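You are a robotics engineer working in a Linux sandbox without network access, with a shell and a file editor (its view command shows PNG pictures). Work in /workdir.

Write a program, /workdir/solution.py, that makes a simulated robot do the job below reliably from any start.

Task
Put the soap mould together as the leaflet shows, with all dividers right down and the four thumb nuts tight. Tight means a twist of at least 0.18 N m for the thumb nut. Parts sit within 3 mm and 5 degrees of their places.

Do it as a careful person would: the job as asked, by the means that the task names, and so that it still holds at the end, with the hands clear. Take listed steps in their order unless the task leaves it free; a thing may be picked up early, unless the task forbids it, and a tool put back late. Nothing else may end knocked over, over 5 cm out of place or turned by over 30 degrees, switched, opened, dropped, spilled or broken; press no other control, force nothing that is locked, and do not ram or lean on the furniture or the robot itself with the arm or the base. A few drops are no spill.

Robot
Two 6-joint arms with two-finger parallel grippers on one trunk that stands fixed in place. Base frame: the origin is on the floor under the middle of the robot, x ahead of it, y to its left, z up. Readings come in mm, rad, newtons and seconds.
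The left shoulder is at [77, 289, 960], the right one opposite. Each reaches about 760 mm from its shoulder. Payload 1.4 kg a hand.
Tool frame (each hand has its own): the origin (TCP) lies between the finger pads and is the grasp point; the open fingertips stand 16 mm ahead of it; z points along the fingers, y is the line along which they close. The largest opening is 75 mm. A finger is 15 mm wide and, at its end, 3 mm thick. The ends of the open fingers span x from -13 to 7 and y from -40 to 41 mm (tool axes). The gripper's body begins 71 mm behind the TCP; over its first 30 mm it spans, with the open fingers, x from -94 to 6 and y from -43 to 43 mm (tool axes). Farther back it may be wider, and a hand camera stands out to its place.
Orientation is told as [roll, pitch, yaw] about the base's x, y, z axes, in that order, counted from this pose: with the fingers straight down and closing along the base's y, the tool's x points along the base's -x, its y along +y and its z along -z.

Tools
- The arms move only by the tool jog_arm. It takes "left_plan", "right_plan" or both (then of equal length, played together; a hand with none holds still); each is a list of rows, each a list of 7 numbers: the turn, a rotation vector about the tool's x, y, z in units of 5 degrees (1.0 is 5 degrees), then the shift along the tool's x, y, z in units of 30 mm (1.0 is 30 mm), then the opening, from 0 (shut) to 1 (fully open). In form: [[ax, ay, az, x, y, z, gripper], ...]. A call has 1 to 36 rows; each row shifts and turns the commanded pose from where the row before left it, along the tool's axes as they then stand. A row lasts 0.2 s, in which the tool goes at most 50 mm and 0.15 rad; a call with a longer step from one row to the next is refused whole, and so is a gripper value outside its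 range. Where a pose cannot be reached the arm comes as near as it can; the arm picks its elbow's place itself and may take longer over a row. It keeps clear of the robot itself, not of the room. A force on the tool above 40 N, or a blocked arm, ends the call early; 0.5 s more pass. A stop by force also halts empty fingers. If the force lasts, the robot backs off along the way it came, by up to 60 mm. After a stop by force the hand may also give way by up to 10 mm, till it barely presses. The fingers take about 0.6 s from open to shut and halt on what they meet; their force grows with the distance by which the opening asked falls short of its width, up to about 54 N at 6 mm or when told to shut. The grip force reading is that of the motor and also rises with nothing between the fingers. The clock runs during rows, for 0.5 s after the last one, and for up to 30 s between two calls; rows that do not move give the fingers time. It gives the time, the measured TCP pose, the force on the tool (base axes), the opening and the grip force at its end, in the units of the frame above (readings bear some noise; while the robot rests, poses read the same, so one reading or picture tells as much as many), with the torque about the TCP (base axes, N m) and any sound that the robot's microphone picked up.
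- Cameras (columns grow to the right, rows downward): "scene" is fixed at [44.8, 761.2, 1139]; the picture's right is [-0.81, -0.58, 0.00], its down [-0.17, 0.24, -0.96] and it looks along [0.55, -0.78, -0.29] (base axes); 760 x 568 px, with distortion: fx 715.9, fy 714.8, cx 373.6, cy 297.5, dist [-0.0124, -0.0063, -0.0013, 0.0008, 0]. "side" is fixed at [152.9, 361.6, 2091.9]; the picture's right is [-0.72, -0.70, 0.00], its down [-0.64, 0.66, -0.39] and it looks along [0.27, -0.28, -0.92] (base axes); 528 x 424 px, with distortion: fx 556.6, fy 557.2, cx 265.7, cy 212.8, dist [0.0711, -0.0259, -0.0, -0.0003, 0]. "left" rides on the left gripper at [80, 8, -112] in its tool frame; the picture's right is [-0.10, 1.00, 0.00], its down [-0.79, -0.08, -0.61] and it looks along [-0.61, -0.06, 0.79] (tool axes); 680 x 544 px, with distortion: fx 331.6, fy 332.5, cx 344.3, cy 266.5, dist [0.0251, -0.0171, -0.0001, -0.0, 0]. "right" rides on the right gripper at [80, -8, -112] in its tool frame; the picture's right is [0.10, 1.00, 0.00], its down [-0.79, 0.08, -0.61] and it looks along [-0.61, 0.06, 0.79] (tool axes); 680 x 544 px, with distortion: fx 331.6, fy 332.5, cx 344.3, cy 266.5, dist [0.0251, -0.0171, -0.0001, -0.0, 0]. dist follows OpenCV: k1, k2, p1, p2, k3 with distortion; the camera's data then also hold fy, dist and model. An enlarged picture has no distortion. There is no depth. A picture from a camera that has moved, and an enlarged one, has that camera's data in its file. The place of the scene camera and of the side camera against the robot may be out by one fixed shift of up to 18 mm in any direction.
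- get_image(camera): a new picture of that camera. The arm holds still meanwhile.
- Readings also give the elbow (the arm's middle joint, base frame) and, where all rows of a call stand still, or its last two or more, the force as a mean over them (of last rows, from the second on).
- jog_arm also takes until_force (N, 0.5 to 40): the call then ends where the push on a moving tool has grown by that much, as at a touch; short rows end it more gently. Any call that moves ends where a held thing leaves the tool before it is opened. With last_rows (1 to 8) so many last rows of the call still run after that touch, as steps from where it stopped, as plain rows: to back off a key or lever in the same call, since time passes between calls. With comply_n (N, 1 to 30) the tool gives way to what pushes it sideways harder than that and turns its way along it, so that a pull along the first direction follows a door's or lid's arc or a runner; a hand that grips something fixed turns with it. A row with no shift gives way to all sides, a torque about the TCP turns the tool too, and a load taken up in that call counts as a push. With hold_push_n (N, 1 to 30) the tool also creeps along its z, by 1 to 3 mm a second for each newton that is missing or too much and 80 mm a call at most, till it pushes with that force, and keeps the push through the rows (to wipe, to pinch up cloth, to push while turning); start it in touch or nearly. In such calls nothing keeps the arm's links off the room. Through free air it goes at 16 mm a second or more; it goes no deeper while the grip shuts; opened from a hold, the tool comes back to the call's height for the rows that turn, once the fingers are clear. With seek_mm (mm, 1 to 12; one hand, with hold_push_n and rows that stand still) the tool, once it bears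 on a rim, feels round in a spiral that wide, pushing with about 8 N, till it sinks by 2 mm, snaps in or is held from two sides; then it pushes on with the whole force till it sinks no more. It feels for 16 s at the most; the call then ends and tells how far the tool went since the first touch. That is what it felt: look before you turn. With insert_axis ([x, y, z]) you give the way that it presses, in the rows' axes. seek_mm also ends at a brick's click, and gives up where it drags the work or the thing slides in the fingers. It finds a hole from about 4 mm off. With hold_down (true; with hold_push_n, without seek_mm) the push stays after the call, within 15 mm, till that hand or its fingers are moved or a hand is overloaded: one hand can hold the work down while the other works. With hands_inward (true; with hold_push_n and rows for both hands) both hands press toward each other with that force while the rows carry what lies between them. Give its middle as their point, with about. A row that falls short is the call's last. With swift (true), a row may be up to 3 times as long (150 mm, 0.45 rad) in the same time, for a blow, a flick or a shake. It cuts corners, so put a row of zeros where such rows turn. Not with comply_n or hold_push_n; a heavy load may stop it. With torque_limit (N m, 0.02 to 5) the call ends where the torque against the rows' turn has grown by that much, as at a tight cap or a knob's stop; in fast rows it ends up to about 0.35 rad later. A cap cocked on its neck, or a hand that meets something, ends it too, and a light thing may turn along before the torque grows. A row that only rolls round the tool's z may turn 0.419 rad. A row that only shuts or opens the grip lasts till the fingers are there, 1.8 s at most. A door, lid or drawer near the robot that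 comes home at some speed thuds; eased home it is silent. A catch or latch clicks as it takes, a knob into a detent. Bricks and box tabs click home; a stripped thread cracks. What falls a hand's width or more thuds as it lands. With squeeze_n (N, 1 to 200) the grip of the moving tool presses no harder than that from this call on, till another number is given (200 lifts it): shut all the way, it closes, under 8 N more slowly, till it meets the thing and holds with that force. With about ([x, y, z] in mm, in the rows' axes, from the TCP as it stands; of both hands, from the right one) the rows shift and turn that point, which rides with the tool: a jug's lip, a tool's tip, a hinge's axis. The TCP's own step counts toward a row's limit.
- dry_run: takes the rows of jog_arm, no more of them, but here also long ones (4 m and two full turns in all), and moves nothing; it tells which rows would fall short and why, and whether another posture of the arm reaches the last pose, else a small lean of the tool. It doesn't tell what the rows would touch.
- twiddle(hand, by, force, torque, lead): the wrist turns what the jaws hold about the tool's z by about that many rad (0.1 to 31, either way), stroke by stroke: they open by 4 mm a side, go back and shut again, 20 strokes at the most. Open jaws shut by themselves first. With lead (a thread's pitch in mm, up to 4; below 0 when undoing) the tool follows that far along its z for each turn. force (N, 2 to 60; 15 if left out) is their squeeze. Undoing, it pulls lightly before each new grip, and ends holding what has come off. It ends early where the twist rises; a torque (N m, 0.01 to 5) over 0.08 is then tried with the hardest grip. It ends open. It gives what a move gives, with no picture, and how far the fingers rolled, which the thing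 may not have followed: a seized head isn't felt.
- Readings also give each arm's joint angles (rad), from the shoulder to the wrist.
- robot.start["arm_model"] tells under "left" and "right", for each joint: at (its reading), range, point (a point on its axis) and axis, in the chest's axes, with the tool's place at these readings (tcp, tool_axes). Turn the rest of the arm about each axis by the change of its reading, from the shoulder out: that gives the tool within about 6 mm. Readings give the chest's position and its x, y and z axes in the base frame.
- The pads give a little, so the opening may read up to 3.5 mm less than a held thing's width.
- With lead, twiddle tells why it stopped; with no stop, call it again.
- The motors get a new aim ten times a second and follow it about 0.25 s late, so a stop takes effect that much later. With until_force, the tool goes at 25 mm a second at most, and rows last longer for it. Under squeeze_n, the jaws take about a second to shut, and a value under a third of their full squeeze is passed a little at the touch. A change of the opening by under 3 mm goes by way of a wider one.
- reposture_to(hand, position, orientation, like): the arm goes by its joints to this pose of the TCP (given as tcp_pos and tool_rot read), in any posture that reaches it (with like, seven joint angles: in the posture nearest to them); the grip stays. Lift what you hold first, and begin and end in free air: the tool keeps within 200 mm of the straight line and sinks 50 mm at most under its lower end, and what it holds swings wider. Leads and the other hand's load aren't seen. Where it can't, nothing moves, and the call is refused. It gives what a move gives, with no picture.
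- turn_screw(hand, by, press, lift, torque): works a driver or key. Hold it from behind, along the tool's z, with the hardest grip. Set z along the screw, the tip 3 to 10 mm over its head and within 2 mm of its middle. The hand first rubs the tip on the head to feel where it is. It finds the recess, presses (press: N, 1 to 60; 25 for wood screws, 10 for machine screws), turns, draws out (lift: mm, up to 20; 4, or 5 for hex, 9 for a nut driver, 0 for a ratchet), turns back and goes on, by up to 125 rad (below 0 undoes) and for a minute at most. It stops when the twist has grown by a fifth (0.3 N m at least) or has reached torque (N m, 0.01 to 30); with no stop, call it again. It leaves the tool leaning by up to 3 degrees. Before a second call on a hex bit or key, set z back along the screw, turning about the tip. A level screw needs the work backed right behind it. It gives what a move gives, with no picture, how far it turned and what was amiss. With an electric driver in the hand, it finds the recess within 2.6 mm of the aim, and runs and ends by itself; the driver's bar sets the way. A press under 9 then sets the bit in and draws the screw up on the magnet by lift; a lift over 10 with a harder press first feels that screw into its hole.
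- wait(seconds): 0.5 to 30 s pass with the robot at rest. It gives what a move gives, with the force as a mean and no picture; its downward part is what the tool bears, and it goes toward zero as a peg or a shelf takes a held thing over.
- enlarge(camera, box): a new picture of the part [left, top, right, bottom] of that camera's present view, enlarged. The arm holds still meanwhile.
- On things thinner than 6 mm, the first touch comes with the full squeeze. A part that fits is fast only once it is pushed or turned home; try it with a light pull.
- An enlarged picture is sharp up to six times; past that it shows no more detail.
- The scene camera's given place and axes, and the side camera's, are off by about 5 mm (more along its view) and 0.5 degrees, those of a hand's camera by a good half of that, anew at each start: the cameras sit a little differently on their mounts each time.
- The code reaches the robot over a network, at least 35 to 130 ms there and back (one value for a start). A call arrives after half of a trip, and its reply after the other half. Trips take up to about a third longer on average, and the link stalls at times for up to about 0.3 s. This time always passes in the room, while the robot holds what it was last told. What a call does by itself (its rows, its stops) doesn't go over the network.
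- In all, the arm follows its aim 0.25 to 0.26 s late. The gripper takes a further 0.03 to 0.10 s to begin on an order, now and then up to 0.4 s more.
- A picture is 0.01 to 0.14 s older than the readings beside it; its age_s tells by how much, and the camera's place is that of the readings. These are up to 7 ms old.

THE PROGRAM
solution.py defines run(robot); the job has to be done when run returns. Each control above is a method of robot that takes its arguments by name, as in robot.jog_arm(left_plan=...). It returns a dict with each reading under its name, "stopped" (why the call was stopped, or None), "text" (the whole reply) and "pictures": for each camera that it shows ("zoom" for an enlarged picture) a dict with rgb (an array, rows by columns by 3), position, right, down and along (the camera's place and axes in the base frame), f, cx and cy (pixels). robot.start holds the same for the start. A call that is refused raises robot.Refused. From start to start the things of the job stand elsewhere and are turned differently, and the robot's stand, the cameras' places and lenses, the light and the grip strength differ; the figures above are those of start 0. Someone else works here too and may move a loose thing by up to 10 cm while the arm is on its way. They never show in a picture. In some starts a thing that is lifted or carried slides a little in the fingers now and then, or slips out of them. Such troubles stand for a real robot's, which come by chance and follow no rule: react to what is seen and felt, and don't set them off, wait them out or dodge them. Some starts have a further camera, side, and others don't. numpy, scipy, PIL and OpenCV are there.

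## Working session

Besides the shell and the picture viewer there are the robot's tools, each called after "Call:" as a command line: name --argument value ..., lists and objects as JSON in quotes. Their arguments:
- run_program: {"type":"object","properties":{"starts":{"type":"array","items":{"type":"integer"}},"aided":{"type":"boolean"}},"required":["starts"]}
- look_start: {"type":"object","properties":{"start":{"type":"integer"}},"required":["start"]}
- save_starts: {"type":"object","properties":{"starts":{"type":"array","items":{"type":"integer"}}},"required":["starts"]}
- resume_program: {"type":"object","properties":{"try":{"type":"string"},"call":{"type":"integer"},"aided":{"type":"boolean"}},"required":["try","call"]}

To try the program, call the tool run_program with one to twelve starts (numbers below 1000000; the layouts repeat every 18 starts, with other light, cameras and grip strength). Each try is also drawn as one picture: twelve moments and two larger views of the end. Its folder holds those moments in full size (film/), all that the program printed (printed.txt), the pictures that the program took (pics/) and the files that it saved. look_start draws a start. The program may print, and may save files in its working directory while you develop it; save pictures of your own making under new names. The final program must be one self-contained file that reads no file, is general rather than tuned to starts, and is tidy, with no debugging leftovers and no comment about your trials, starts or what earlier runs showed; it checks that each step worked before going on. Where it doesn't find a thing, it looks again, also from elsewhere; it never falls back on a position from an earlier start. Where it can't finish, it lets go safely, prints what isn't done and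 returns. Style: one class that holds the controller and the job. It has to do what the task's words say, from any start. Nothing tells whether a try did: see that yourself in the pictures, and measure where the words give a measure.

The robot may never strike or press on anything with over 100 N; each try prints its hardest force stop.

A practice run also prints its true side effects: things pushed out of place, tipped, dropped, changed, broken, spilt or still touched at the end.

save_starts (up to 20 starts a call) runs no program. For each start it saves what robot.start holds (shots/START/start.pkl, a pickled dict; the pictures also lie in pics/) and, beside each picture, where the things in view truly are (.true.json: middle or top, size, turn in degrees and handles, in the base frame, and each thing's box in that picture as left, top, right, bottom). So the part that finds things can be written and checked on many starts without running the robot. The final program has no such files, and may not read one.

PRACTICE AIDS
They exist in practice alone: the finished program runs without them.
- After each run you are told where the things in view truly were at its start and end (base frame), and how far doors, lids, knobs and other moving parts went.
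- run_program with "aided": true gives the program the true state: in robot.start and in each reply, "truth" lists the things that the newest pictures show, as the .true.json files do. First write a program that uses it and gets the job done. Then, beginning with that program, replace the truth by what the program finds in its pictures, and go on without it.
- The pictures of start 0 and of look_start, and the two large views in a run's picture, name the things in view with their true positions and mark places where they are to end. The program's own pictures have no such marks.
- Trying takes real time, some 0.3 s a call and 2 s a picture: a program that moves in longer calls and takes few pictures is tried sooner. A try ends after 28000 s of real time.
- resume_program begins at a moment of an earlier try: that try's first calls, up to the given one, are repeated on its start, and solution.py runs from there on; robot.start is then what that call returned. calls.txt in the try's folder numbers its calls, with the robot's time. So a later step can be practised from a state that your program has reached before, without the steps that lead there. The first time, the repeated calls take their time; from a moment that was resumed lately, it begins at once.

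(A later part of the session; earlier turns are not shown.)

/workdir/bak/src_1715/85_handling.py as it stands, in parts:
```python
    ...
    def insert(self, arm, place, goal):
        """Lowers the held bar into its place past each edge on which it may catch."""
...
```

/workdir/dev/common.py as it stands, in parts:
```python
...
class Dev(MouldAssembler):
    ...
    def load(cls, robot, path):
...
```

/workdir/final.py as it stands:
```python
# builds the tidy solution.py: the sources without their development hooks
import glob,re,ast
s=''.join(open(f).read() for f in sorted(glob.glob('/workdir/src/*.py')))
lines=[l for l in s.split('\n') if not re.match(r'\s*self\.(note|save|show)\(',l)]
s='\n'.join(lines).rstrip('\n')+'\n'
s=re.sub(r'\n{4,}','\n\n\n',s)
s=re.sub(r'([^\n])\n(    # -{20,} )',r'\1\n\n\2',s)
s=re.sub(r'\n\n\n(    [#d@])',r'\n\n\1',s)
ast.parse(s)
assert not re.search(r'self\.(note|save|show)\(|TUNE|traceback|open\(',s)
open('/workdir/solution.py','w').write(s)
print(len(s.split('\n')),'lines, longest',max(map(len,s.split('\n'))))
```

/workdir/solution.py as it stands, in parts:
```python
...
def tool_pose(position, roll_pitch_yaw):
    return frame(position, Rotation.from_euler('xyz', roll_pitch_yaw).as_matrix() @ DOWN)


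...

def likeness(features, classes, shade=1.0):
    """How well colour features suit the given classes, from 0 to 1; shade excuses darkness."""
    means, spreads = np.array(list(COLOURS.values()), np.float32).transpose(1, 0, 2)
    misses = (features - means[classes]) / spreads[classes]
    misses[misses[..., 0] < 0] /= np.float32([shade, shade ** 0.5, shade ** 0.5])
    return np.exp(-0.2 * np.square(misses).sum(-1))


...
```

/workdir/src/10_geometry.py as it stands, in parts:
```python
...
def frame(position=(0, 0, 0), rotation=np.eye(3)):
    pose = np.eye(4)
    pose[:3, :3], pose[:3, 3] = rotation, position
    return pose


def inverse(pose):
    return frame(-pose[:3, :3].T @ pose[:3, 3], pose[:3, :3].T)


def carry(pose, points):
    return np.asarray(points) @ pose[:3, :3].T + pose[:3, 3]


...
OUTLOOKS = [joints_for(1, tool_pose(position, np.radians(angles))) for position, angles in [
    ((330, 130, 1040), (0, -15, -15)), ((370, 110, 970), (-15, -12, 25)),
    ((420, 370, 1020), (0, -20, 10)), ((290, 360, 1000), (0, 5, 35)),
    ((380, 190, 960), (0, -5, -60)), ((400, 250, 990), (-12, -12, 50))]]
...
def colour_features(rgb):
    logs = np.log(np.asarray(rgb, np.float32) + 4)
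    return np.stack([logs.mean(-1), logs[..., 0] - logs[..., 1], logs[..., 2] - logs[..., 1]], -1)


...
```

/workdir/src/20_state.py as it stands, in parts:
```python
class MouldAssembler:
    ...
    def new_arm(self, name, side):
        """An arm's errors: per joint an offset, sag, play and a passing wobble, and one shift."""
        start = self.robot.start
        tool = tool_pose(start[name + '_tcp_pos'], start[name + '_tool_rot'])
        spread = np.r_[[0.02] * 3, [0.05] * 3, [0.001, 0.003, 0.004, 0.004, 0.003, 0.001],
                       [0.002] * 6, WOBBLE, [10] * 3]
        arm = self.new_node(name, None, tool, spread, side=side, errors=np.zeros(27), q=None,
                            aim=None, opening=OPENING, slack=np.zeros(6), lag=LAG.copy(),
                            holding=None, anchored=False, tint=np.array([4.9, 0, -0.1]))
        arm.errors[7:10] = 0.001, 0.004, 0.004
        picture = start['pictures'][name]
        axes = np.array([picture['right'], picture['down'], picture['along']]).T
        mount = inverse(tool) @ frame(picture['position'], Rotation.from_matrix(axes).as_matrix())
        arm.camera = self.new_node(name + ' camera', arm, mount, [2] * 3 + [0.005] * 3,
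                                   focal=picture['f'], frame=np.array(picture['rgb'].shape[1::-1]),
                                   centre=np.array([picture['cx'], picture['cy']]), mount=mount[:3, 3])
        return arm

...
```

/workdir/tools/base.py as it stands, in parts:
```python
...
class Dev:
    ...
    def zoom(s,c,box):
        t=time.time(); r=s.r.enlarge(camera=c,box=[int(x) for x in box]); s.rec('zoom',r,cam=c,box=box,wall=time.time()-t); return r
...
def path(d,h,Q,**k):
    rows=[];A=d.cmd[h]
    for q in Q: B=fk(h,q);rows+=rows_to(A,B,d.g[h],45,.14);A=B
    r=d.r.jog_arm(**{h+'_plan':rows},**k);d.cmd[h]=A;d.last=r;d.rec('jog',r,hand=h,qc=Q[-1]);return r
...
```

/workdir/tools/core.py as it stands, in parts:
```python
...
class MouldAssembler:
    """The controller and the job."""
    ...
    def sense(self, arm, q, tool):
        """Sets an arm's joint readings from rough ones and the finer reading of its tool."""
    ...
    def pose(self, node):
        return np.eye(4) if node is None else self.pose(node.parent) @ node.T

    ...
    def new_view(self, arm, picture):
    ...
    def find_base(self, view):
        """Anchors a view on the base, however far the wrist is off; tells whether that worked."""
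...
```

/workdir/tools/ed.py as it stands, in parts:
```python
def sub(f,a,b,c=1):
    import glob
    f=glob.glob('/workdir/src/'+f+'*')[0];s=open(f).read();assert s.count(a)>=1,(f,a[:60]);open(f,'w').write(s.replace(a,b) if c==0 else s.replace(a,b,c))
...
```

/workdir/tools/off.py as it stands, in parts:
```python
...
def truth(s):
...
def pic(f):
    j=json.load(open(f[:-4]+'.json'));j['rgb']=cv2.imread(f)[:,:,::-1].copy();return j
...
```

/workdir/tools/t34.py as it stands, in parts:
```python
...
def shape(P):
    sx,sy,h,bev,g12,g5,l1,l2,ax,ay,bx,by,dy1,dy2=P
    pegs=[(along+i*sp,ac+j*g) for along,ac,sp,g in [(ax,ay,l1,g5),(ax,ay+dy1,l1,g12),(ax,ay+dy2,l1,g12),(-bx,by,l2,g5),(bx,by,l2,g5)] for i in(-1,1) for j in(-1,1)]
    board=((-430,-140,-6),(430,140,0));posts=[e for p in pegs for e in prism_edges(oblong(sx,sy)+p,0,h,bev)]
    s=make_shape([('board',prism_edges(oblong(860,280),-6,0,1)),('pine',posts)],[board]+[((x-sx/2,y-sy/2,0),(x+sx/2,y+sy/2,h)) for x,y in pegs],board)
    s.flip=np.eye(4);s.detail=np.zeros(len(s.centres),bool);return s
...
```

View /workdir/v/m.jpg

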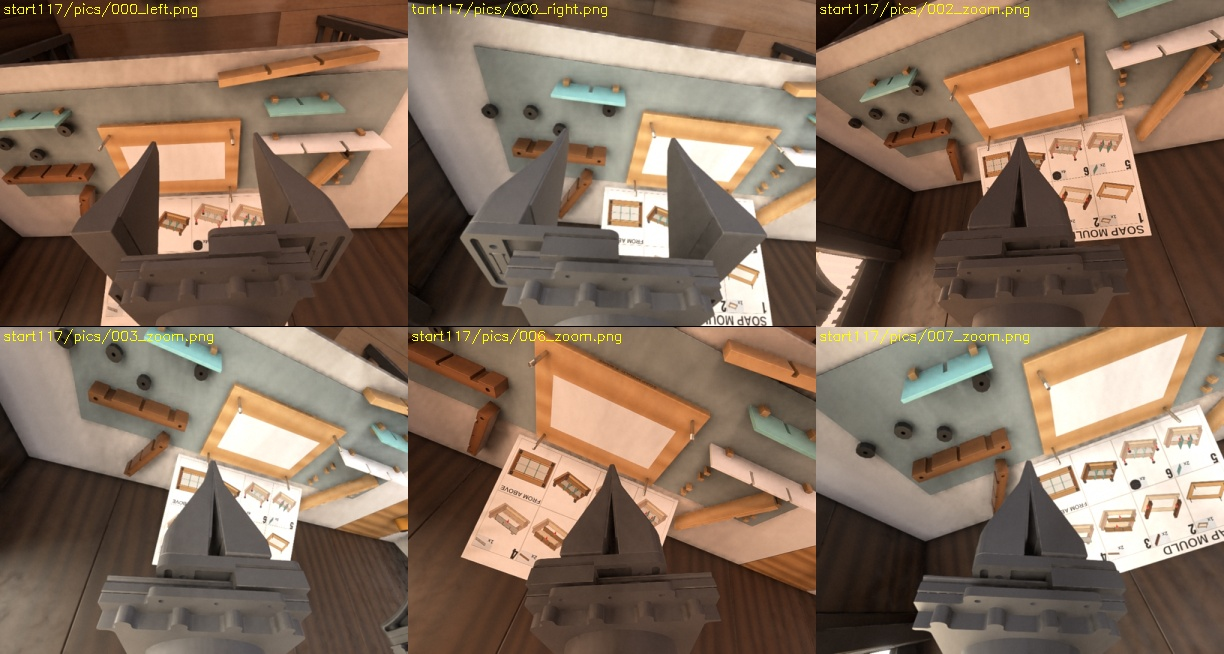

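```bash
cd /workdir; cat > /tmp/t2.py <<'E'
import sys;sys.path.insert(0,'/workdir/tools')
from off import *
rows=[];seen=set()
for d in sorted(glob.glob('runs/0[23]*_start*')):
    t=d.split('start')[1]
    if not t.isdigit() or int(t) in seen: continue
    s=int(t);seen.add(s)
    b=[x for x in truth(s) if x[0]=='board'][0][1]
    for cam in('left','right'):
        try: p=pic(f'{d}/pics/000_{cam}.png')
        except Exception: continue
        F=colour_features(cv2.GaussianBlur(p['rgb'].astype(np.float32),(0,0),1.5))
        g=carry(b,np.mgrid[-400:401:8,-110:111:8,0:1].reshape(3,-1).T)-p['position']
        loc=g@np.array([p['right'],p['down'],p['along']]).T
        uv=(loc[:,:2]/loc[:,2:]*p['f']+[p['cx'],p['cy']]).astype(int)
        ok=(loc[:,2]>50)&(uv[:,0]>0)&(uv[:,0]<680)&(uv[:,1]>0)&(uv[:,1]<330)
        f=F[uv[ok,1],uv[ok,0]]
        # mode of the colour
        c=f[:,1:];dens=np.exp(-((c[:,None]-c[None])**2).sum(-1)/(2*.015**2)).sum(1);m=c[dens.argmax()]
        board=np.median(f[np.abs(c-m).max(1)<.04],0)
        rows.append([s,*board,*np.median(F.reshape(-1,3),0),*np.median(F[400:,230:450].reshape(-1,3),0)])
R=np.array(rows);print(len(R))
print('board',R[:,1:4].mean(0),R[:,1:4].std(0),R[:,1:4].min(0),R[:,1:4].max(0))
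np.set_printoptions(precision=3)
for n,k in(('all',4),('grip',7)):
    D=R[:,1:4]-R[:,k:k+3];print(n,np.median(D,0),D.std(0),np.percentile(D,[0,2,98,100],axis=0))
print(R[R[:,0]==117]);print(R[np.argsort(-R[:,2])[:8]])
E
python3 /tmp/t2.py
```

```text
180
board [ 4.93 -0.01 -0.09] [0.15 0.03 0.02] [ 4.29 -0.09 -0.2 ] [ 5.31  0.17 -0.02]
all [ 0.452 -0.097  0.015] [0.142 0.017 0.015] [[-0.016 -0.17  -0.   ]
 [ 0.075 -0.139  0.001]
 [ 0.634 -0.076  0.054]
 [ 0.977 -0.03   0.085]]
grip [ 0.5   -0.07  -0.039] [0.081 0.01  0.015] [[-0.093 -0.083 -0.069]
 [ 0.401 -0.08  -0.062]
 [ 0.646 -0.055 -0.004]
 [ 0.958  0.004  0.011]]
[[117.      4.776   0.174  -0.2     4.396   0.268  -0.219   4.276   0.249  -0.162]
 [117.      5.054   0.003  -0.085   4.787   0.088  -0.096   4.564   0.071  -0.057]]
[[117.      4.776   0.174  -0.2     4.396   0.268  -0.219   4.276   0.249  -0.162]
 [ 75.      4.45    0.079  -0.104   4.085   0.109  -0.118   3.991   0.087  -0.088]
 [ 31.      5.073   0.061  -0.154   4.542   0.187  -0.204   4.622   0.126  -0.13 ]
 [118.      4.842   0.047  -0.153   4.578   0.135  -0.166   4.429   0.119  -0.124]
 [  0.      4.858   0.047  -0.139   4.342   0.146  -0.151   4.33    0.119  -0.091]
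 [ 31.      4.953   0.041  -0.139   4.471   0.15   -0.163   4.483   0.107  -0.091]
 [ 55.      4.925   0.039  -0.097   4.38    0.149  -0.126   4.369   0.109  -0.064]
 [ 47.      5.087   0.039  -0.104   4.592   0.136  -0.126   4.6     0.111  -0.079]]
```

```bash
cd /workdir; cat runs/032_start108/printed.txt | head -8; cat runs/032_start108/calls.txt | wc -l; head -30 runs/032_start117/calls.txt; cat src/90_job.py; cat tools/ed.py
```

```text
Setback: the hand has lost the nut
Setback: the nut is not on its stud
Setback: the nut cannot be reached
Setback: the nut cannot be reached
Setback: the nut cannot be reached
Setback: the nut cannot be reached
Setback: the nut cannot be reached
Setback: the nut cannot be reached
906
1 2.0 s jog_arm
2 2.1 s enlarge
3 8.6 s enlarge
4 12.4 s jog_arm
5 12.5 s enlarge
6 19.3 s enlarge
7 23.5 s jog_arm
8 23.6 s enlarge
9 33.0 s enlarge
10 35.6 s jog_arm
11 35.7 s enlarge
12 45.3 s enlarge
13 73.7 s jog_arm
14 73.8 s enlarge
15 76.7 s jog_arm
16 78.5 s jog_arm
17 83.5 s jog_arm
18 83.6 s enlarge
19 92.2 s enlarge
20 98.9 s jog_arm
21 99.0 s enlarge
22 108.2 s enlarge
23 112.5 s jog_arm
24 112.6 s enlarge
25 121.6 s enlarge
26 126.3 s jog_arm
27 126.4 s enlarge
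28 135.9 s enlarge
29 150.2 s jog_arm
30 150.3 s enlarge

    # ------------------------------------------------------------------------ the job

    def install(self, arm, place, goal):
        part = arm.holding
        watchers = self.engage(arm, place, goal)
        if part.name != 'nut':
            return self.seat(arm, watchers)
        self.park(self.other(arm))
        self.attach(part, self.base)
        arm.holding = None
        self.grip(arm, NUT_OPENING)
        self.save('onstud')
        if self.screwer(part, arm)[0] is arm:
            self.screw(arm, part)
        else:
            self.withdraw(arm, NUT_OPENING)

    def deliver(self, arm, place):
        """Brings the held part to its place, or to where it can be taken with a better hold."""
        part, take = arm.holding, arm.take
        take.hold, take.tries = inverse(part.T), take.tries + 1
        cost, goal = self.placing_costs(arm, part, place, take.hold[None])
        if take.direct and cost[0] < np.inf and take.tries < 4:
            return self.install(arm, place, goal[0])
        self.park(self.other(arm))
        part.place, endings = None, self.endings(part, place)
        if take.tries < 6 and (stop := self.stopover(take, self.spots(part), endings)):
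            return self.set_down(arm, *stop[1:])
        if take.tries < 8 and (meeting := self.meeting(take, endings)):
            return self.hand_over(arm, *meeting[1:])
        return self.put_back(arm)

    def put_back(self, arm):
        """Lays the held part on a free spot, or where it came from, and lets go."""
        part, cloud = arm.holding, self.obstacles(arm, parked=True)
        self.park(self.other(arm))
        spots, hold = (self.spots(part)[:, None] @ SYMMETRIES[part.name]).reshape(-1, 4, 4), inverse(part.T)
        if arm.take.origin is not None:
            spots = np.vstack([spots, arm.take.origin[None]])
        for index in cheapest(self.reach(arm, spots @ hold, 30), 60):
            opening = self.opening_for(spots[index] @ hold, arm.width, cloud)
            if opening:
                return self.set_down(arm, spots[index], opening)
        raise Setback('there is no room for the %s' % part.name)

    def let_down(self, arm):
        """Lowers the held part softly onto whatever is below it and lets go."""
        outline = carry(self.pose(arm.holding), arm.holding.shape.corners)
        with contextlib.suppress(Setback):
            self.line(arm, shifted(arm.T, (self.floor(outline) - outline[:, 2]).max() * Z), 5, until_force=15)
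        self.withdraw(arm, arm.width + 14)

    def next_place(self):
        """The kind of part that the leaflet asks for next and its place, or None."""
        for kind, places in PLACES.items():
            free = [place for place in places if not any(part.done and part.place is place for part in self.kit)]
            if free:
                order = np.array([-0.1, -1 if kind == 'nut' else 1, 0])
                return kind, min(free, key=lambda place: carry(self.pose(self.base), place[:3, 3]) @ order)
        return None

    def search(self):
        """Looks again, each time from other outlooks, for whatever is missing or in doubt."""
        for part in self.kit:
            if part.doubted and not part.done:
                part.known, part.doubted, part.place = False, False, None
        self.survey(SEARCHES[self.searches % len(SEARCHES)])
        self.searches += 1
        self.show()

    def audit(self):
        """Looks the finished mould over with both hands; tells whether all is still in its place."""
        for arm in self.arms:
            arm.opening = 0
        self.travel_both({arm: OUTLOOKS[0] for arm in self.arms})
        bounds = carry(self.pose(self.base), self.base.shape.corners)
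        self.loosen(self.base, [3, 3, 0, 0, 0, 0.02])
        seen = [self.look(arm, bounds, self.mould()).seen for arm in self.arms]
        self.note('audit', [[(part.name[:2], round(s[0], 2), s[1]) for part, s in each.items()] for each in seen])
        for part in self.kit:
            if all(each[part][0] < 0.3 < 0.6 < each[self.base][0] and each[part][1] > 12 for each in seen):
                part.known, part.done, part.place = False, False, None
        return all(part.done for part in self.kit)

    def advance(self):
        """Does the next thing that the job asks for; tells whether there was one."""
        if self.next_place() is None:
            return not self.audit()
        kind, place = self.next_place()
        parts = [part for part in self.kit if part.name == kind and part.known and not part.done]
        missing = [part for part in self.kit if not part.done and (part.doubted or not part.known)
                   and (part.name != 'nut' or kind == 'nut')]
        holder = next((arm for arm in self.arms if arm.holding), None)
        started = [part for part in parts if kind == 'nut' and part.place is not None]
        if holder and self.base.known and holder.holding.name == kind:
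            self.deliver(holder, place)
        elif holder:
            self.put_back(holder)
        elif not (self.base.known and self.board.known and parts) or missing and self.searches < 1 + (kind == 'end'):
            if self.searches > 5:
                raise Setback('the %s cannot be found' % (kind if self.board.known else 'base'))
            self.search()
        elif self.base_astray():
            self.draw_base()
        elif by := self.board_astray(kind):
            self.slide_board(by)
        elif started:
            self.screw(self.return_to_nut(started[0]), started[0])
        else:
            take = self.plan(parts, place)
            if take is None:
                for part in parts:
                    part.doubted, self.searches = True, 0
                raise Setback('the %s cannot be reached' % kind)
            self.note('plan', kind, take.arm, take.direct, round(take.cost, 1), round(take.excess, 1), (take.hold @ [0, 0, 8, 1])[:3], np.arcsin(take.hold[0, 2]))
            self.pick(take)
            self.searches = 0
        return True

    def recover(self):
        """Gets the hands free of the work and of each other after a setback, and notes what they have lost."""
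        self.drop_views()
        for arm in sorted(self.arms, key=lambda arm: -arm.T[2, 3]):
            part, other = arm.holding, self.other(arm)
            if part and abs(arm.width - arm.take.width) > 3 + arm.take.excess * (arm.width > arm.take.width):
                self.restart(part, self.pose(part))
                part.known, part.place, arm.holding = False, None, None
            with contextlib.suppress(Setback):
                if not arm.holding and arm.opening == 0 and arm.width > 2:
                    self.grip(arm, min(arm.width + 12, OPENING))
                if arm.T[2, 3] < BOARD + 120:
                    self.rise(arm, min(60, BOARD + 130 - arm.T[2, 3]))
                elif not arm.holding and self.clearance(arm.T, arm.width, self.berth(other, other.q)) < 20:
                    self.line(arm, shifted(arm.T, 50 * arm.side * Y + 15 * Z), 20)
                if arm.holding:
                    self.grip(arm, 0)

    def run(self):
        """Goes on step by step, and after each setback from what is then seen, till all is done."""
        setbacks = 0
        while setbacks < PATIENCE:
            try:
                if not self.advance():
                    break
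                self.save('step')
            except self.troubles as setback:
                print('Setback:', setback)
                self.note('SETBACK', setback, *[traceback.format_exc()] * (not isinstance(setback, Setback)))
                setbacks += 1
                with contextlib.suppress(*self.troubles):
                    self.recover()
                self.save('setback')
        self.finish()

    def finish(self):
        """Lets go of everything, takes the hands away and tells what isn't done."""
        for arm, release in itertools.product(self.arms, (self.put_back, self.put_back, self.let_down)):
            with contextlib.suppress(*self.troubles):
                if arm.holding:
                    release(arm)
        with contextlib.suppress(*self.troubles):
            self.recover()
            self.park(*self.arms)
        undone = [part.name for part in self.kit if not part.done]
        print('Not in place: ' + ', '.join(undone) if undone else 'The mould is assembled and its nuts are tight.')


def run(robot):
    MouldAssembler(robot).run()
def sub(f,a,b,c=1):
    import glob
    f=glob.glob('/workdir/src/'+f+'*')[0];s=open(f).read();assert s.count(a)>=1,(f,a[:60]);open(f,'w').write(s.replace(a,b) if c==0 else s.replace(a,b,c))
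def between(f,a,b,new):
    import glob
    f=glob.glob('/workdir/src/'+f+'*')[0];s=open(f).read();i=s.index(a);j=s.index(b,i) if b else len(s);open(f,'w').write(s[:i]+new+s[j:])
```

```bash
cd /workdir; cat > /tmp/e.py <<'E'
import sys;sys.path.insert(0,'/workdir/tools')
from ed import *
sub('20',"""        tool = tool_pose(start[name + '_tcp_pos'], start[name + '_tool_rot'])
        spread""","""        tool = tool_pose(start[name + '_tcp_pos'], start[name + '_tool_rot'])
        picture = start['pictures'][name]
        spread""")
sub('20',"tint=np.array([4.9, 0, -0.1]))","tint=first_tint(picture['rgb']))")
sub('20',"""        arm.errors[7:10] = 0.001, 0.004, 0.004
        picture = start['pictures'][name]
""","""        arm.errors[7:10] = 0.001, 0.004, 0.004
""")
sub('10',"""def likeness(features, classes, shade=1.0):""","""def first_tint(rgb):
    \"\"\"The board's likely colour in a hand's camera, judged by the grey gripper low in its picture.\"\"\"
    rows, columns = np.shape(rgb)[:2]
    grey = np.median(colour_features(rgb[3 * rows // 4:, columns // 3:2 * columns // 3]), (0, 1))
    return np.array([4.9, grey[1] - 0.07, grey[2] - 0.04])


def likeness(features, classes, shade=1.0):""")
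E
python3 /tmp/e.py; python3 final.py; cp solution.py /tmp/newsol.py; cp bak/final_b.py /tmp/oldsol.py; diff /tmp/oldsol.py /tmp/newsol.py; sed -n 58,90p src/20_state.py; grep -n "^OUTLOOKS" -A8 src/10*; grep -n "^SEARCHES" src/10*; nproc; ls shots | wc -l; ls shots
```

```text
2472 lines, longest 120
508a509,515
> def first_tint(rgb):
>     """The board's likely colour in a hand's camera, judged by the grey gripper low in its picture."""
>     rows, columns = np.shape(rgb)[:2]
>     grey = np.median(colour_features(rgb[3 * rows // 4:, columns // 3:2 * columns // 3]), (0, 1))
>     return np.array([4.9, grey[1] - 0.07, grey[2] - 0.04])
> 
> 
614a622
>         picture = start['pictures'][name]
619c627
<                             holding=None, anchored=False, tint=np.array([4.9, 0, -0.1]))
---
>                             holding=None, anchored=False, tint=first_tint(picture['rgb']))
621d628
<         picture = start['pictures'][name]
            self.sense(arm, np.array(reply[arm.name + '_joint angles'])[JOINTS], arm.reading)

    def sense(self, arm, q, tool):
        """Sets an arm's joint readings from rough ones and the finer reading of its tool."""
        pose, points, axes = chain(arm.side, q)
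        weights = np.r_[[7.0] * 3, [1000.0] * 3]
        rows = weights[:, None] * jacobian(points, axes, pose[:3, 3])
        miss = weights * (step_between(pose, tool).reshape(2, 3) @ pose[:3, :3].T).ravel()
        q = q + np.linalg.solve(rows.T @ rows + np.eye(6) / 0.0015 ** 2, rows.T @ miss)
        if arm.q is not None:
            arm.slack = np.clip(arm.slack + (q - arm.q) / 0.003, -1, 1)
            self.age_wobble(arm, np.linalg.norm(q - arm.q))
        arm.q = q
        self.refresh(arm)

    def age_wobble(self, arm, travel):
        keep = np.exp(-travel / 0.5)
        at = np.arange(18, 24) + arm.at.start
        arm.errors[18:24] *= keep
        self.cov[at] *= keep
        self.cov[:, at] *= keep
        self.cov[at, at] += (1 - keep ** 2) * WOBBLE ** 2

    def bend(self, arm, q, slack):
        """The matrix that turns an arm's errors into what its joints truly are off by."""
        torques = gravity_torques(*chain(arm.side, q))
        return np.hstack([np.eye(6), np.diag(torques), np.diag(slack), np.eye(6), np.zeros((6, 3))])

    def refresh(self, arm):
        bend = self.bend(arm, arm.q, arm.slack)
        arm.true_q = arm.q + bend @ arm.errors
        pose, points, axes = chain(arm.side, arm.true_q)
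        shift = arm.errors[24:]
403:OUTLOOKS = [joints_for(1, tool_pose(position, np.radians(angles))) for position, angles in [
404-    ((330, 130, 1040), (0, -15, -15)), ((370, 110, 970), (-15, -12, 25)),
405-    ((420, 370, 1020), (0, -20, 10)), ((290, 360, 1000), (0, 5, 35)),
406-    ((380, 190, 960), (0, -5, -60)), ((400, 250, 990), (-12, -12, 50))]]
407-SEARCHES = [(0, 1, 2, 3), (4, 5, 2, 0)]
408-MEETINGS = np.array([tool_pose(position, np.radians(angles)) for position in itertools.product(
409-    (330, 400), (-70, 0, 70), (930, 1010)) for angles in itertools.product(
410-    range(-80, 81, 20), range(-80, 81, 20), range(-100, 101, 25))])  # where a hand offers a part
411-PARKED = {name: joints_for(1, tool_pose((280, aside, 1010), np.radians((0, -10, 0))))
407:SEARCHES = [(0, 1, 2, 3), (4, 5, 2, 0)]
2
19
0
1
10
11
117
12
13
14
15
16
17
2
3
4
5
6
7
8
9
```

```bash
cd /workdir; cat > /tmp/t3.py <<'E'
import os;os.environ['OMP_NUM_THREADS']=os.environ['OPENBLAS_NUM_THREADS']='1'
import sys,importlib,pickle,glob,json,time,cv2,numpy as np
sys.path.insert(0,'/tmp');S=importlib.import_module(sys.argv[1]);cv2.setNumThreads(1)
np.set_printoptions(suppress=True,precision=2,linewidth=200)
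def pic(f):
    j=json.load(open(f[:-4]+'.json'));j['rgb']=cv2.imread(f)[:,:,::-1].copy();return j
for s in map(int,sys.argv[2:]):
    d=sorted(glob.glob(f'runs/0[23]*_start{s}'))[-1]
    st=pickle.load(open(f'shots/{s if s==117 else s%18}/start.pkl','rb'))
    for c in('left','right'): st['pictures'][c]['rgb']=pic(f'{d}/pics/000_{c}.png')['rgb']
    class R: start=st;Refused=KeyError
    a=S.MouldAssembler(R);fs=sorted(glob.glob(d+'/pics/*zoom.png'))[:2];t=time.time();out=[]
    for arm,f in zip(a.arms,fs):
        p=pic(f);cam=S.frame(p['position'],S.Rotation.from_matrix(np.array([p['right'],p['down'],p['along']]).T).as_matrix())
        tool=cam@S.inverse(arm.camera.T);q=S.OUTLOOKS[0].copy();arm.width=0
        for _ in range(12): a.sense(arm,q,tool);q=arm.q
    for arm,f in zip(a.arms,fs):
        t0=arm.tint;v=a.new_view(arm,pic(f));ok=a.find_base(v);arm.anchored|=ok;out+=[ok,t0,arm.tint]
    print(sys.argv[1],s,*out,a.pose(a.base)[:2,3],round(time.time()-t,1),flush=True)
E
L="117 107 75 31 101 118 108 5 97 110 115 119 104 106"
(timeout 200 python3 /tmp/t3.py oldsol $L > /tmp/o.txt 2>&1 &) ; timeout 200 python3 /tmp/t3.py newsol $L > /tmp/n.txt 2>&1; sleep 5; cat /tmp/o.txt /tmp/n.txt
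```

```text
oldsol 117 False [ 4.9  0.  -0.1] [ 4.9  0.  -0.1] True [ 4.9  0.  -0.1] [ 4.99  0.   -0.08] [496.85  72.06] 8.2
oldsol 107 True [ 4.9  0.  -0.1] [ 4.74  0.02 -0.1 ] True [ 4.9  0.  -0.1] [ 4.37  0.01 -0.09] [541.11  78.86] 4.2
oldsol 75 True [ 4.9  0.  -0.1] [ 4.79 -0.01 -0.08] True [ 4.9  0.  -0.1] [ 4.89  0.01 -0.09] [573.54  38.95] 1.7
oldsol 31 True [ 4.9  0.  -0.1] [ 4.95  0.04 -0.14] True [ 4.9  0.  -0.1] [ 5.08  0.06 -0.16] [579.1   14.27] 1.7
oldsol 101 True [ 4.9  0.  -0.1] [ 4.85 -0.09 -0.06] True [ 4.9  0.  -0.1] [ 4.83  0.02 -0.12] [499.1  -20.18] 1.6
oldsol 118 True [ 4.9  0.  -0.1] [ 4.9  -0.01 -0.11] True [ 4.9  0.  -0.1] [ 4.95  0.04 -0.15] [442.19  84.41] 1.7
oldsol 108 True [ 4.9  0.  -0.1] [ 4.87 -0.03 -0.09] True [ 4.9  0.  -0.1] [ 4.8  0.  -0.1] [581.32  21.39] 1.4
oldsol 5 True [ 4.9  0.  -0.1] [ 4.82 -0.07 -0.05] True [ 4.9  0.  -0.1] [ 4.97 -0.02 -0.08] [517.01  25.32] 1.4
oldsol 97 True [ 4.9  0.  -0.1] [ 4.65 -0.05 -0.08] True [ 4.9  0.  -0.1] [ 4.84 -0.02 -0.11] [532.54 -61.71] 1.4
oldsol 110 True [ 4.9  0.  -0.1] [ 4.83 -0.01 -0.09] True [ 4.9  0.  -0.1] [ 5.03 -0.03 -0.07] [544.53 -13.77] 1.4
oldsol 115 True [ 4.9  0.  -0.1] [ 4.89 -0.   -0.06] True [ 4.9  0.  -0.1] [ 4.96 -0.07 -0.04] [533.62 -65.11] 1.4
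oldsol 119 True [ 4.9  0.  -0.1] [ 4.79  0.   -0.1 ] True [ 4.9  0.  -0.1] [ 4.91 -0.02 -0.1 ] [500.41 -22.98] 1.4
oldsol 104 True [ 4.9  0.  -0.1] [ 4.77 -0.01 -0.11] True [ 4.9  0.  -0.1] [ 4.94 -0.01 -0.1 ] [486.34  92.87] 1.5
oldsol 106 True [ 4.9  0.  -0.1] [ 4.98 -0.05 -0.07] True [ 4.9  0.  -0.1] [ 5.03 -0.04 -0.06] [481.92  75.71] 1.6
newsol 117 True [ 4.9   0.18 -0.21] [ 4.68  0.18 -0.2 ] True [ 4.9  0.  -0.1] [ 4.99  0.   -0.08] [504.32  68.15] 1.8
newsol 107 True [ 4.9   0.01 -0.09] [ 4.74  0.02 -0.1 ] True [ 4.9   0.01 -0.11] [ 4.37  0.01 -0.09] [541.12  78.86] 3.9
newsol 75 True [ 4.9  -0.02 -0.06] [ 4.79 -0.01 -0.08] True [ 4.9   0.02 -0.13] [ 4.89  0.01 -0.09] [573.53  38.93] 1.6
newsol 31 True [ 4.9   0.04 -0.13] [ 4.95  0.04 -0.14] True [ 4.9   0.06 -0.17] [ 5.07  0.06 -0.16] [578.74  15.74] 2.5
newsol 101 True [ 4.9  -0.1  -0.04] [ 4.85 -0.09 -0.06] True [ 4.9   0.03 -0.15] [ 4.83  0.02 -0.12] [499.03 -20.23] 1.7
newsol 118 True [ 4.9  -0.01 -0.1 ] [ 4.9  -0.01 -0.11] True [ 4.9   0.05 -0.17] [ 4.95  0.04 -0.15] [442.19  84.41] 1.7
newsol 108 True [ 4.9  -0.04 -0.09] [ 4.87 -0.03 -0.09] True [ 4.9 -0.  -0.1] [ 4.8  0.  -0.1] [581.32  21.12] 1.7
newsol 5 True [ 4.9  -0.08 -0.04] [ 4.83 -0.07 -0.05] True [ 4.9  -0.02 -0.08] [ 4.97 -0.02 -0.08] [516.91  25.49] 1.7
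newsol 97 True [ 4.9  -0.06 -0.07] [ 4.65 -0.05 -0.08] True [ 4.9  -0.02 -0.13] [ 4.84 -0.02 -0.11] [532.54 -61.71] 1.6
newsol 110 True [ 4.9  -0.02 -0.08] [ 4.83 -0.01 -0.09] True [ 4.9  -0.03 -0.09] [ 5.03 -0.03 -0.07] [544.54 -13.77] 1.5
newsol 115 True [ 4.9  -0.02 -0.04] [ 4.89 -0.   -0.06] True [ 4.9  -0.07 -0.06] [ 4.96 -0.07 -0.04] [533.4  -65.51] 1.4
newsol 119 True [ 4.9  0.  -0.1] [ 4.79  0.   -0.1 ] True [ 4.9  -0.01 -0.14] [ 4.91 -0.02 -0.1 ] [500.4  -22.98] 1.4
newsol 104 True [ 4.9  -0.02 -0.1 ] [ 4.76 -0.01 -0.11] True [ 4.9  -0.01 -0.11] [ 4.94 -0.01 -0.1 ] [486.17  93.06] 1.4
newsol 106 True [ 4.9  -0.05 -0.07] [ 4.99 -0.05 -0.07] True [ 4.9  -0.03 -0.08] [ 5.03 -0.04 -0.06] [481.81  75.92] 1.4
```

```bash
cd /workdir; ls runs/032_start108; ls runs/032_start108/film; grep -n "def " src/7* src/8* | head -90; grep -n "def board_astray" -B2 -A75 src/*.py | cut -d- -f3- | head -150
```

```text
calls.txt
film
film.png
pics
printed.txt
solution.py
00_0s.png
01_78s.png
02_118s.png
03_203s.png
04_328s.png
05_509s.png
06_703s.png
07_977s.png
08_1215s.png
09_1505s.png
10_1763s.png
11_2155s.png
src/70_base.py:3:    def base_astray(self):
src/70_base.py:10:    def base_inset(self):
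src/70_base.py:14:    def base_ways(self):
src/70_base.py:33:    def stud_way(self, arm, stud, poses, cloud):
src/70_base.py:46:    def draw_base(self):
src/70_base.py:92:    def board_astray(self, kind):
src/70_base.py:101:    def slide_board(self, by):
src/70_base.py:132:    def swing_board(self, handle, shift):
src/80_planning.py:4:    def opening_for(self, tool, width, cloud):
src/80_planning.py:12:    def reach(self, arm, tools, rise):
src/80_planning.py:17:    def placing_costs(self, arm, part, place, tools):
src/80_planning.py:25:    def endings(self, part, place):
src/80_planning.py:37:    def takes(self, arm, part, onward, count):
src/80_planning.py:56:    def spots(self, part):
src/80_planning.py:81:    def releases(self, take):
src/80_planning.py:97:    def stopover(self, take, spots, endings):
src/80_planning.py:119:    def meeting(self, take, endings):
src/80_planning.py:147:    def arms_apart(self, tools):
src/80_planning.py:154:    def plan(self, parts, place):
src/85_handling.py:4:    def confirm(self, arm, part):
src/85_handling.py:23:    def reconsider(self, nut, view):
src/85_handling.py:38:    def in_hand(self, arm, pose, slide, swivel):
src/85_handling.py:46:    def check_hold(self, arm):
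src/85_handling.py:50:    def straddle(self, take, goal):
src/85_handling.py:64:    def grasp(self, take, goal):
src/85_handling.py:78:    def trying(self, take):
src/85_handling.py:84:    def approach(self, take):
src/85_handling.py:98:    def pick(self, take):
src/85_handling.py:106:    def lift(self, arm, part, take):
src/85_handling.py:124:    def rise(self, arm, height):
src/85_handling.py:131:    def withdraw(self, arm, opening):
src/85_handling.py:136:    def set_down(self, arm, spot, opening):
src/85_handling.py:149:    def hand_over(self, giver, pose, take):
src/86_fitting.py:4:    def watch(self, arm, point):
src/86_fitting.py:17:    def feet(self, part, pose):
src/86_fitting.py:22:    def target(self, part):
src/86_fitting.py:33:    def offsets(self, part):
src/86_fitting.py:38:    def poised(self, part, step, aside=np.zeros(3)):
src/86_fitting.py:45:    def lower(self, arm, step, speeds, aside=np.zeros(3), **options):
src/86_fitting.py:53:    def mould(self):
src/86_fitting.py:61:    def examine(self, part, eyes):
src/86_fitting.py:73:    def inspect(self, arm, eyes, slide=0.6, swivel=0.02):
src/86_fitting.py:85:    def check_mould(self, seen):
src/86_fitting.py:93:    def errors_of(offsets):
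src/86_fitting.py:98:    def chance_at(step, errors):
src/86_fitting.py:102:    def best_aside(self, step, weights):
src/86_fitting.py:108:    def feel_way(self, arm, eyes):
src/86_fitting.py:136:    def engage(self, arm, place, goal):
src/86_fitting.py:156:    def seat(self, arm, eyes):
src/86_fitting.py:177:    def sits(self, part):
src/87_nuts.py:4:    def stroke_angles(self, arm, seat, tools):
src/87_nuts.py:16:    def screwing_costs(self, arm, place, tools):
src/87_nuts.py:24:    def lift_of(nut):
src/87_nuts.py:27:    def around(self, nut, hold, angle, sunk=0.0):
src/87_nuts.py:31:    def swing(self, arm, nut, hold, start, end, sinking=0.0, speed=0.135, **options):
src/87_nuts.py:37:    def bearing(self, arm, nut, hold, near):
src/87_nuts.py:41:    def swing_back(self, arm, nut, hold, middle, angle):
src/87_nuts.py:55:    def look_at_nut(self, arm, nut):
src/87_nuts.py:72:    def run_down(self, arm, nut, hold, first, last, torque):
src/87_nuts.py:90:    def tighten(self, arm, nut, hold, angle):
src/87_nuts.py:108:    def screw(self, arm, nut):
src/87_nuts.py:133:    def screwer(self, nut, present=None):
src/87_nuts.py:141:    def return_to_nut(self, nut):
            self.look(arm)

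src/70_base.py:92:    def board_astray(self, kind):
        """How far to draw the board's racks near for the sides, or to push them back after those."""
        if kind == 'side':
            far = max((self.pose(part)[0, 3] - RACK_REACH for part in self.kit
                       if part.name == kind and part.known and self.in_rack(part) is not None), default=0)
            return min(far, 100) if far > 15 and self.slides < 3 else 0
        off = (inverse(self.room()) @ self.pose(self.board))[1, 3]
        return 1.6 * (off + 12) if off < -32 and self.slides < 6 else 0

    def slide_board(self, by):
        """Draws the board's left end near, or pushes it back, with the fingers around a racked bar."""
        arm, self.slides = self.left, self.slides + 1
        bars = [part for part in self.kit if part.known and (rack := self.in_rack(part)) is not None and rack[0, 3] < 0]
        takes = [take for part in bars for take in self.takes(arm, part, HOLDS[part.name].costs, 1)]
        if not takes:
            raise Setback('the board cannot be reached')
        take = min(takes, key=lambda take: take.cost + self.relative(take.part, self.board)[0, 3] / 50)
        self.approach(take)
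        start, self.home = self.pose(take.part) @ take.on_part, self.room()
        way, gone, force = -np.sign(by) * self.pose(self.board)[:3, 1], 0, 2.0
        self.straddle(take, start)
        self.grip(arm, take.width + 4)
        try:
            for _ in range(int(abs(by) / 12) + 8):  # the soft wrist has to be led by the force that it takes
                wanted = min(gone + 16, abs(by) + 4)
                self.line(arm, shifted(start, wanted * way), 5, force=force * way)
                gone = (arm.T[:3, 3] - start[:3, 3]) @ way
                force += 0.15 * (wanted - gone)
                self.note('slide', round(gone, 1), round(force, 1), step_between(start, arm.T), self.reply['left_force'])
                if gone > abs(by) or force > 16:
                    break
        finally:
            self.swing_board(start[:3, 3], max(0, gone - 2) * way)
        self.withdraw(arm, take.opening)
        self.note('before', self.pose(self.board)[:3, 3], np.degrees(heading(self.pose(self.board))))
        self.look(arm, parts=[self.board, *bars])
        self.note('after', self.pose(self.board)[:3, 3], np.degrees(heading(self.pose(self.board))))
        self.survey([0])
        self.note('surveyed', self.pose(self.board)[:3, 3], np.degrees(heading(self.pose(self.board))))

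    def swing_board(self, handle, shift):
        """Tells the filter that the board and all on it have swung, with one point shifted like this."""
        hinge = carry(self.pose(self.board), HINGE * X)
        angle = np.cross(handle - hinge, shift)[2] / np.square(handle - hinge).sum()
        beside = {part: self.pose(part) for part in self.kit if part.known and part.parent is self.ground
                  and self.floor(self.pose(part)[:3, 3])[0] == TABLE}
        self.ground.T = frame(handle + shift, turn(Z, angle)) @ frame(-handle) @ self.ground.T
        doubt = 0.2 * angle * np.r_[np.cross(Z, self.ground.T[:3, 3] - handle - shift) @ self.ground.T[:3, :3], Z]
        self.cov[self.ground.at, self.ground.at] += np.outer(doubt, doubt)
        self.loosen(self.ground, [3, 3, 0, 0, 0, 0])
        for part, pose in beside.items():
            self.restart(part, pose)
```

```bash
cd /workdir; grep -n "lost the" -B28 -A10 src/*.py | cut -c1-170 | head -150; grep -n "not on its stud" -B40 -A10 src/*.py | cut -c1-170 | head -100
```

```text
src/87_nuts.py-58-        for again in (False, True):
src/87_nuts.py-59-            if again:
src/87_nuts.py-60-                self.loosen(self.base, [7, 7, 0, 0, 0, 0.04])
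src/87_nuts.py-61-                self.check_mould([self.look(arm, parts=self.mould()).seen])
src/87_nuts.py-62-            seat = self.pose(self.base) @ nut.place
src/87_nuts.py-63-            self.put(nut, self.base, shifted(seat, lift * Z), [0.3, 0.3, 2, 0.02, 0.02, 0.001])
src/87_nuts.py-64-            self.loosen(self.base, [1.5, 1.5, 0, 0, 0, 0.008])
src/87_nuts.py-65-            seen = self.look(arm, carry(seat, corners((-60, -60, -40), (60, 60, 45))), self.mould()).seen
src/87_nuts.py-66-            self.note('nut', self.lift_of(nut), seen[nut], self.pose(self.base)[:2, 3], heading(self.pose(self.base)))
src/87_nuts.py-67-            if seen[nut][0] > 0.5 - 0.1 * again and self.lift_of(nut) < 10:
src/87_nuts.py-68-                return
src/87_nuts.py-69-        nut.known, nut.place = False, None
src/87_nuts.py-70-        raise Setback('the nut is not on its stud')
src/87_nuts.py-71-
src/87_nuts.py-72-    def run_down(self, arm, nut, hold, first, last, torque):
src/87_nuts.py-73-        """Turns a nut by up to five strokes between two angles; tells whether it came to resist."""
src/87_nuts.py-74-        sinking = (first - last) / (2 * np.pi)
src/87_nuts.py-75-        for _ in range(int(np.clip(self.lift_of(nut) / sinking + 1.6, 1, 5))):
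src/87_nuts.py-76-            self.swing_back(arm, nut, hold, (first + last) / 2, first)
src/87_nuts.py-77-            arm.opening, sunk = 0, np.clip(self.lift_of(nut), 0, sinking)
src/87_nuts.py-78-            try:
src/87_nuts.py-79-                self.swing(arm, nut, hold, first, last, sunk, squeeze_n=22, torque_limit=torque,
src/87_nuts.py-80-                           force=-1.5 * (self.lift_of(nut) > 5) * Z)
src/87_nuts.py-81-            except Stop:
src/87_nuts.py-82-                self.note('stopped', arm.width, self.lift_of(nut), self.bearing(arm, nut, hold, (first + last) / 2) - first)
src/87_nuts.py-83-                return True
src/87_nuts.py-84-            self.note('stroke', arm.width, self.reply[arm.name + '_wrist_torque'][2], (self.relative(arm, self.base) @ inverse(hold))[:3, 3] - nut.T[:3,
src/87_nuts.py-85-            if arm.width < 20:
src/87_nuts.py:86:                raise Setback('the hand has lost the nut')
src/87_nuts.py-87-            nut.T = shifted(nut.T, -sunk * Z)
src/87_nuts.py-88-        return False
src/87_nuts.py-89-
src/87_nuts.py-90-    def tighten(self, arm, nut, hold, angle):
src/87_nuts.py-91-        """Turns a seated nut on with a firm grip; tells whether it came to resist enough.
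src/87_nuts.py-92-
src/87_nuts.py-93-        The same turn with open fingers first tells how much of the torque read is friction.
src/87_nuts.py-94-        """
src/87_nuts.py-95-        readings = []
src/87_nuts.py-96-        for step in range(-3, 10):
src/87_nuts.py-30-
src/87_nuts.py-31-    def swing(self, arm, nut, hold, start, end, sinking=0.0, speed=0.135, **options):
src/87_nuts.py-32-        """Works the fingers, then turns the hand about a nut from one angle to another."""
src/87_nuts.py-33-        shares = np.linspace(0, 1, int(abs(end - start) / speed) + 2)[1:]
src/87_nuts.py-34-        poses = [self.around(nut, hold, start + share * (end - start), share * sinking) for share in shares]
src/87_nuts.py-35-        self.follow({arm: [self.joints(arm, pose) for pose in poses]}, pause=True, **options)
src/87_nuts.py-36-
src/87_nuts.py-37-    def bearing(self, arm, nut, hold, near):
src/87_nuts.py-38-        """The angle about the stud at which the hand stands."""
src/87_nuts.py-39-        return near + wrapped(heading(inverse(self.pose(self.base) @ nut.place) @ arm.T @ inverse(hold)) - near)
src/87_nuts.py-40-
src/87_nuts.py-41-    def swing_back(self, arm, nut, hold, middle, angle):
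src/87_nuts.py-42-        """Turns the open hand to an angle; where it ends off the nut, centres it, at need with a fresh aim."""
src/87_nuts.py-43-        arm.opening, goal = NUT_OPENING, self.around(nut, hold, angle)
src/87_nuts.py-44-        self.swing(arm, nut, hold, self.bearing(arm, nut, hold, middle), angle)
src/87_nuts.py-45-        for again in (False, True):
src/87_nuts.py-46-            if np.linalg.norm(step_between(arm.T, goal)[:3]) < 5:
src/87_nuts.py-47-                break
src/87_nuts.py-48-            self.note('drifted', again, (arm.T - goal)[:3, 3])
src/87_nuts.py-49-            if again:
src/87_nuts.py-50-                self.line(arm, shifted(goal, 14 * Z), 4)
src/87_nuts.py-51-                self.regain(arm)
src/87_nuts.py-52-                self.line(arm, shifted(goal, 12 * Z), 2)
src/87_nuts.py-53-            self.line(arm, goal, 2, learn=0.6)
src/87_nuts.py-54-
src/87_nuts.py-55-    def look_at_nut(self, arm, nut):
src/87_nuts.py-56-        """Measures how high a nut is on its stud, and where the turning has taken the base."""
src/87_nuts.py-57-        lift = self.lift_of(nut)
src/87_nuts.py-58-        for again in (False, True):
src/87_nuts.py-59-            if again:
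src/87_nuts.py-60-                self.loosen(self.base, [7, 7, 0, 0, 0, 0.04])
src/87_nuts.py-61-                self.check_mould([self.look(arm, parts=self.mould()).seen])
src/87_nuts.py-62-            seat = self.pose(self.base) @ nut.place
src/87_nuts.py-63-            self.put(nut, self.base, shifted(seat, lift * Z), [0.3, 0.3, 2, 0.02, 0.02, 0.001])
src/87_nuts.py-64-            self.loosen(self.base, [1.5, 1.5, 0, 0, 0, 0.008])
src/87_nuts.py-65-            seen = self.look(arm, carry(seat, corners((-60, -60, -40), (60, 60, 45))), self.mould()).seen
src/87_nuts.py-66-            self.note('nut', self.lift_of(nut), seen[nut], self.pose(self.base)[:2, 3], heading(self.pose(self.base)))
src/87_nuts.py-67-            if seen[nut][0] > 0.5 - 0.1 * again and self.lift_of(nut) < 10:
src/87_nuts.py-68-                return
src/87_nuts.py-69-        nut.known, nut.place = False, None
src/87_nuts.py:70:        raise Setback('the nut is not on its stud')
src/87_nuts.py-71-
src/87_nuts.py-72-    def run_down(self, arm, nut, hold, first, last, torque):
src/87_nuts.py-73-        """Turns a nut by up to five strokes between two angles; tells whether it came to resist."""
src/87_nuts.py-74-        sinking = (first - last) / (2 * np.pi)
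src/87_nuts.py-75-        for _ in range(int(np.clip(self.lift_of(nut) / sinking + 1.6, 1, 5))):
src/87_nuts.py-76-            self.swing_back(arm, nut, hold, (first + last) / 2, first)
src/87_nuts.py-77-            arm.opening, sunk = 0, np.clip(self.lift_of(nut), 0, sinking)
src/87_nuts.py-78-            try:
src/87_nuts.py-79-                self.swing(arm, nut, hold, first, last, sunk, squeeze_n=22, torque_limit=torque,
src/87_nuts.py-80-                           force=-1.5 * (self.lift_of(nut) > 5) * Z)
```

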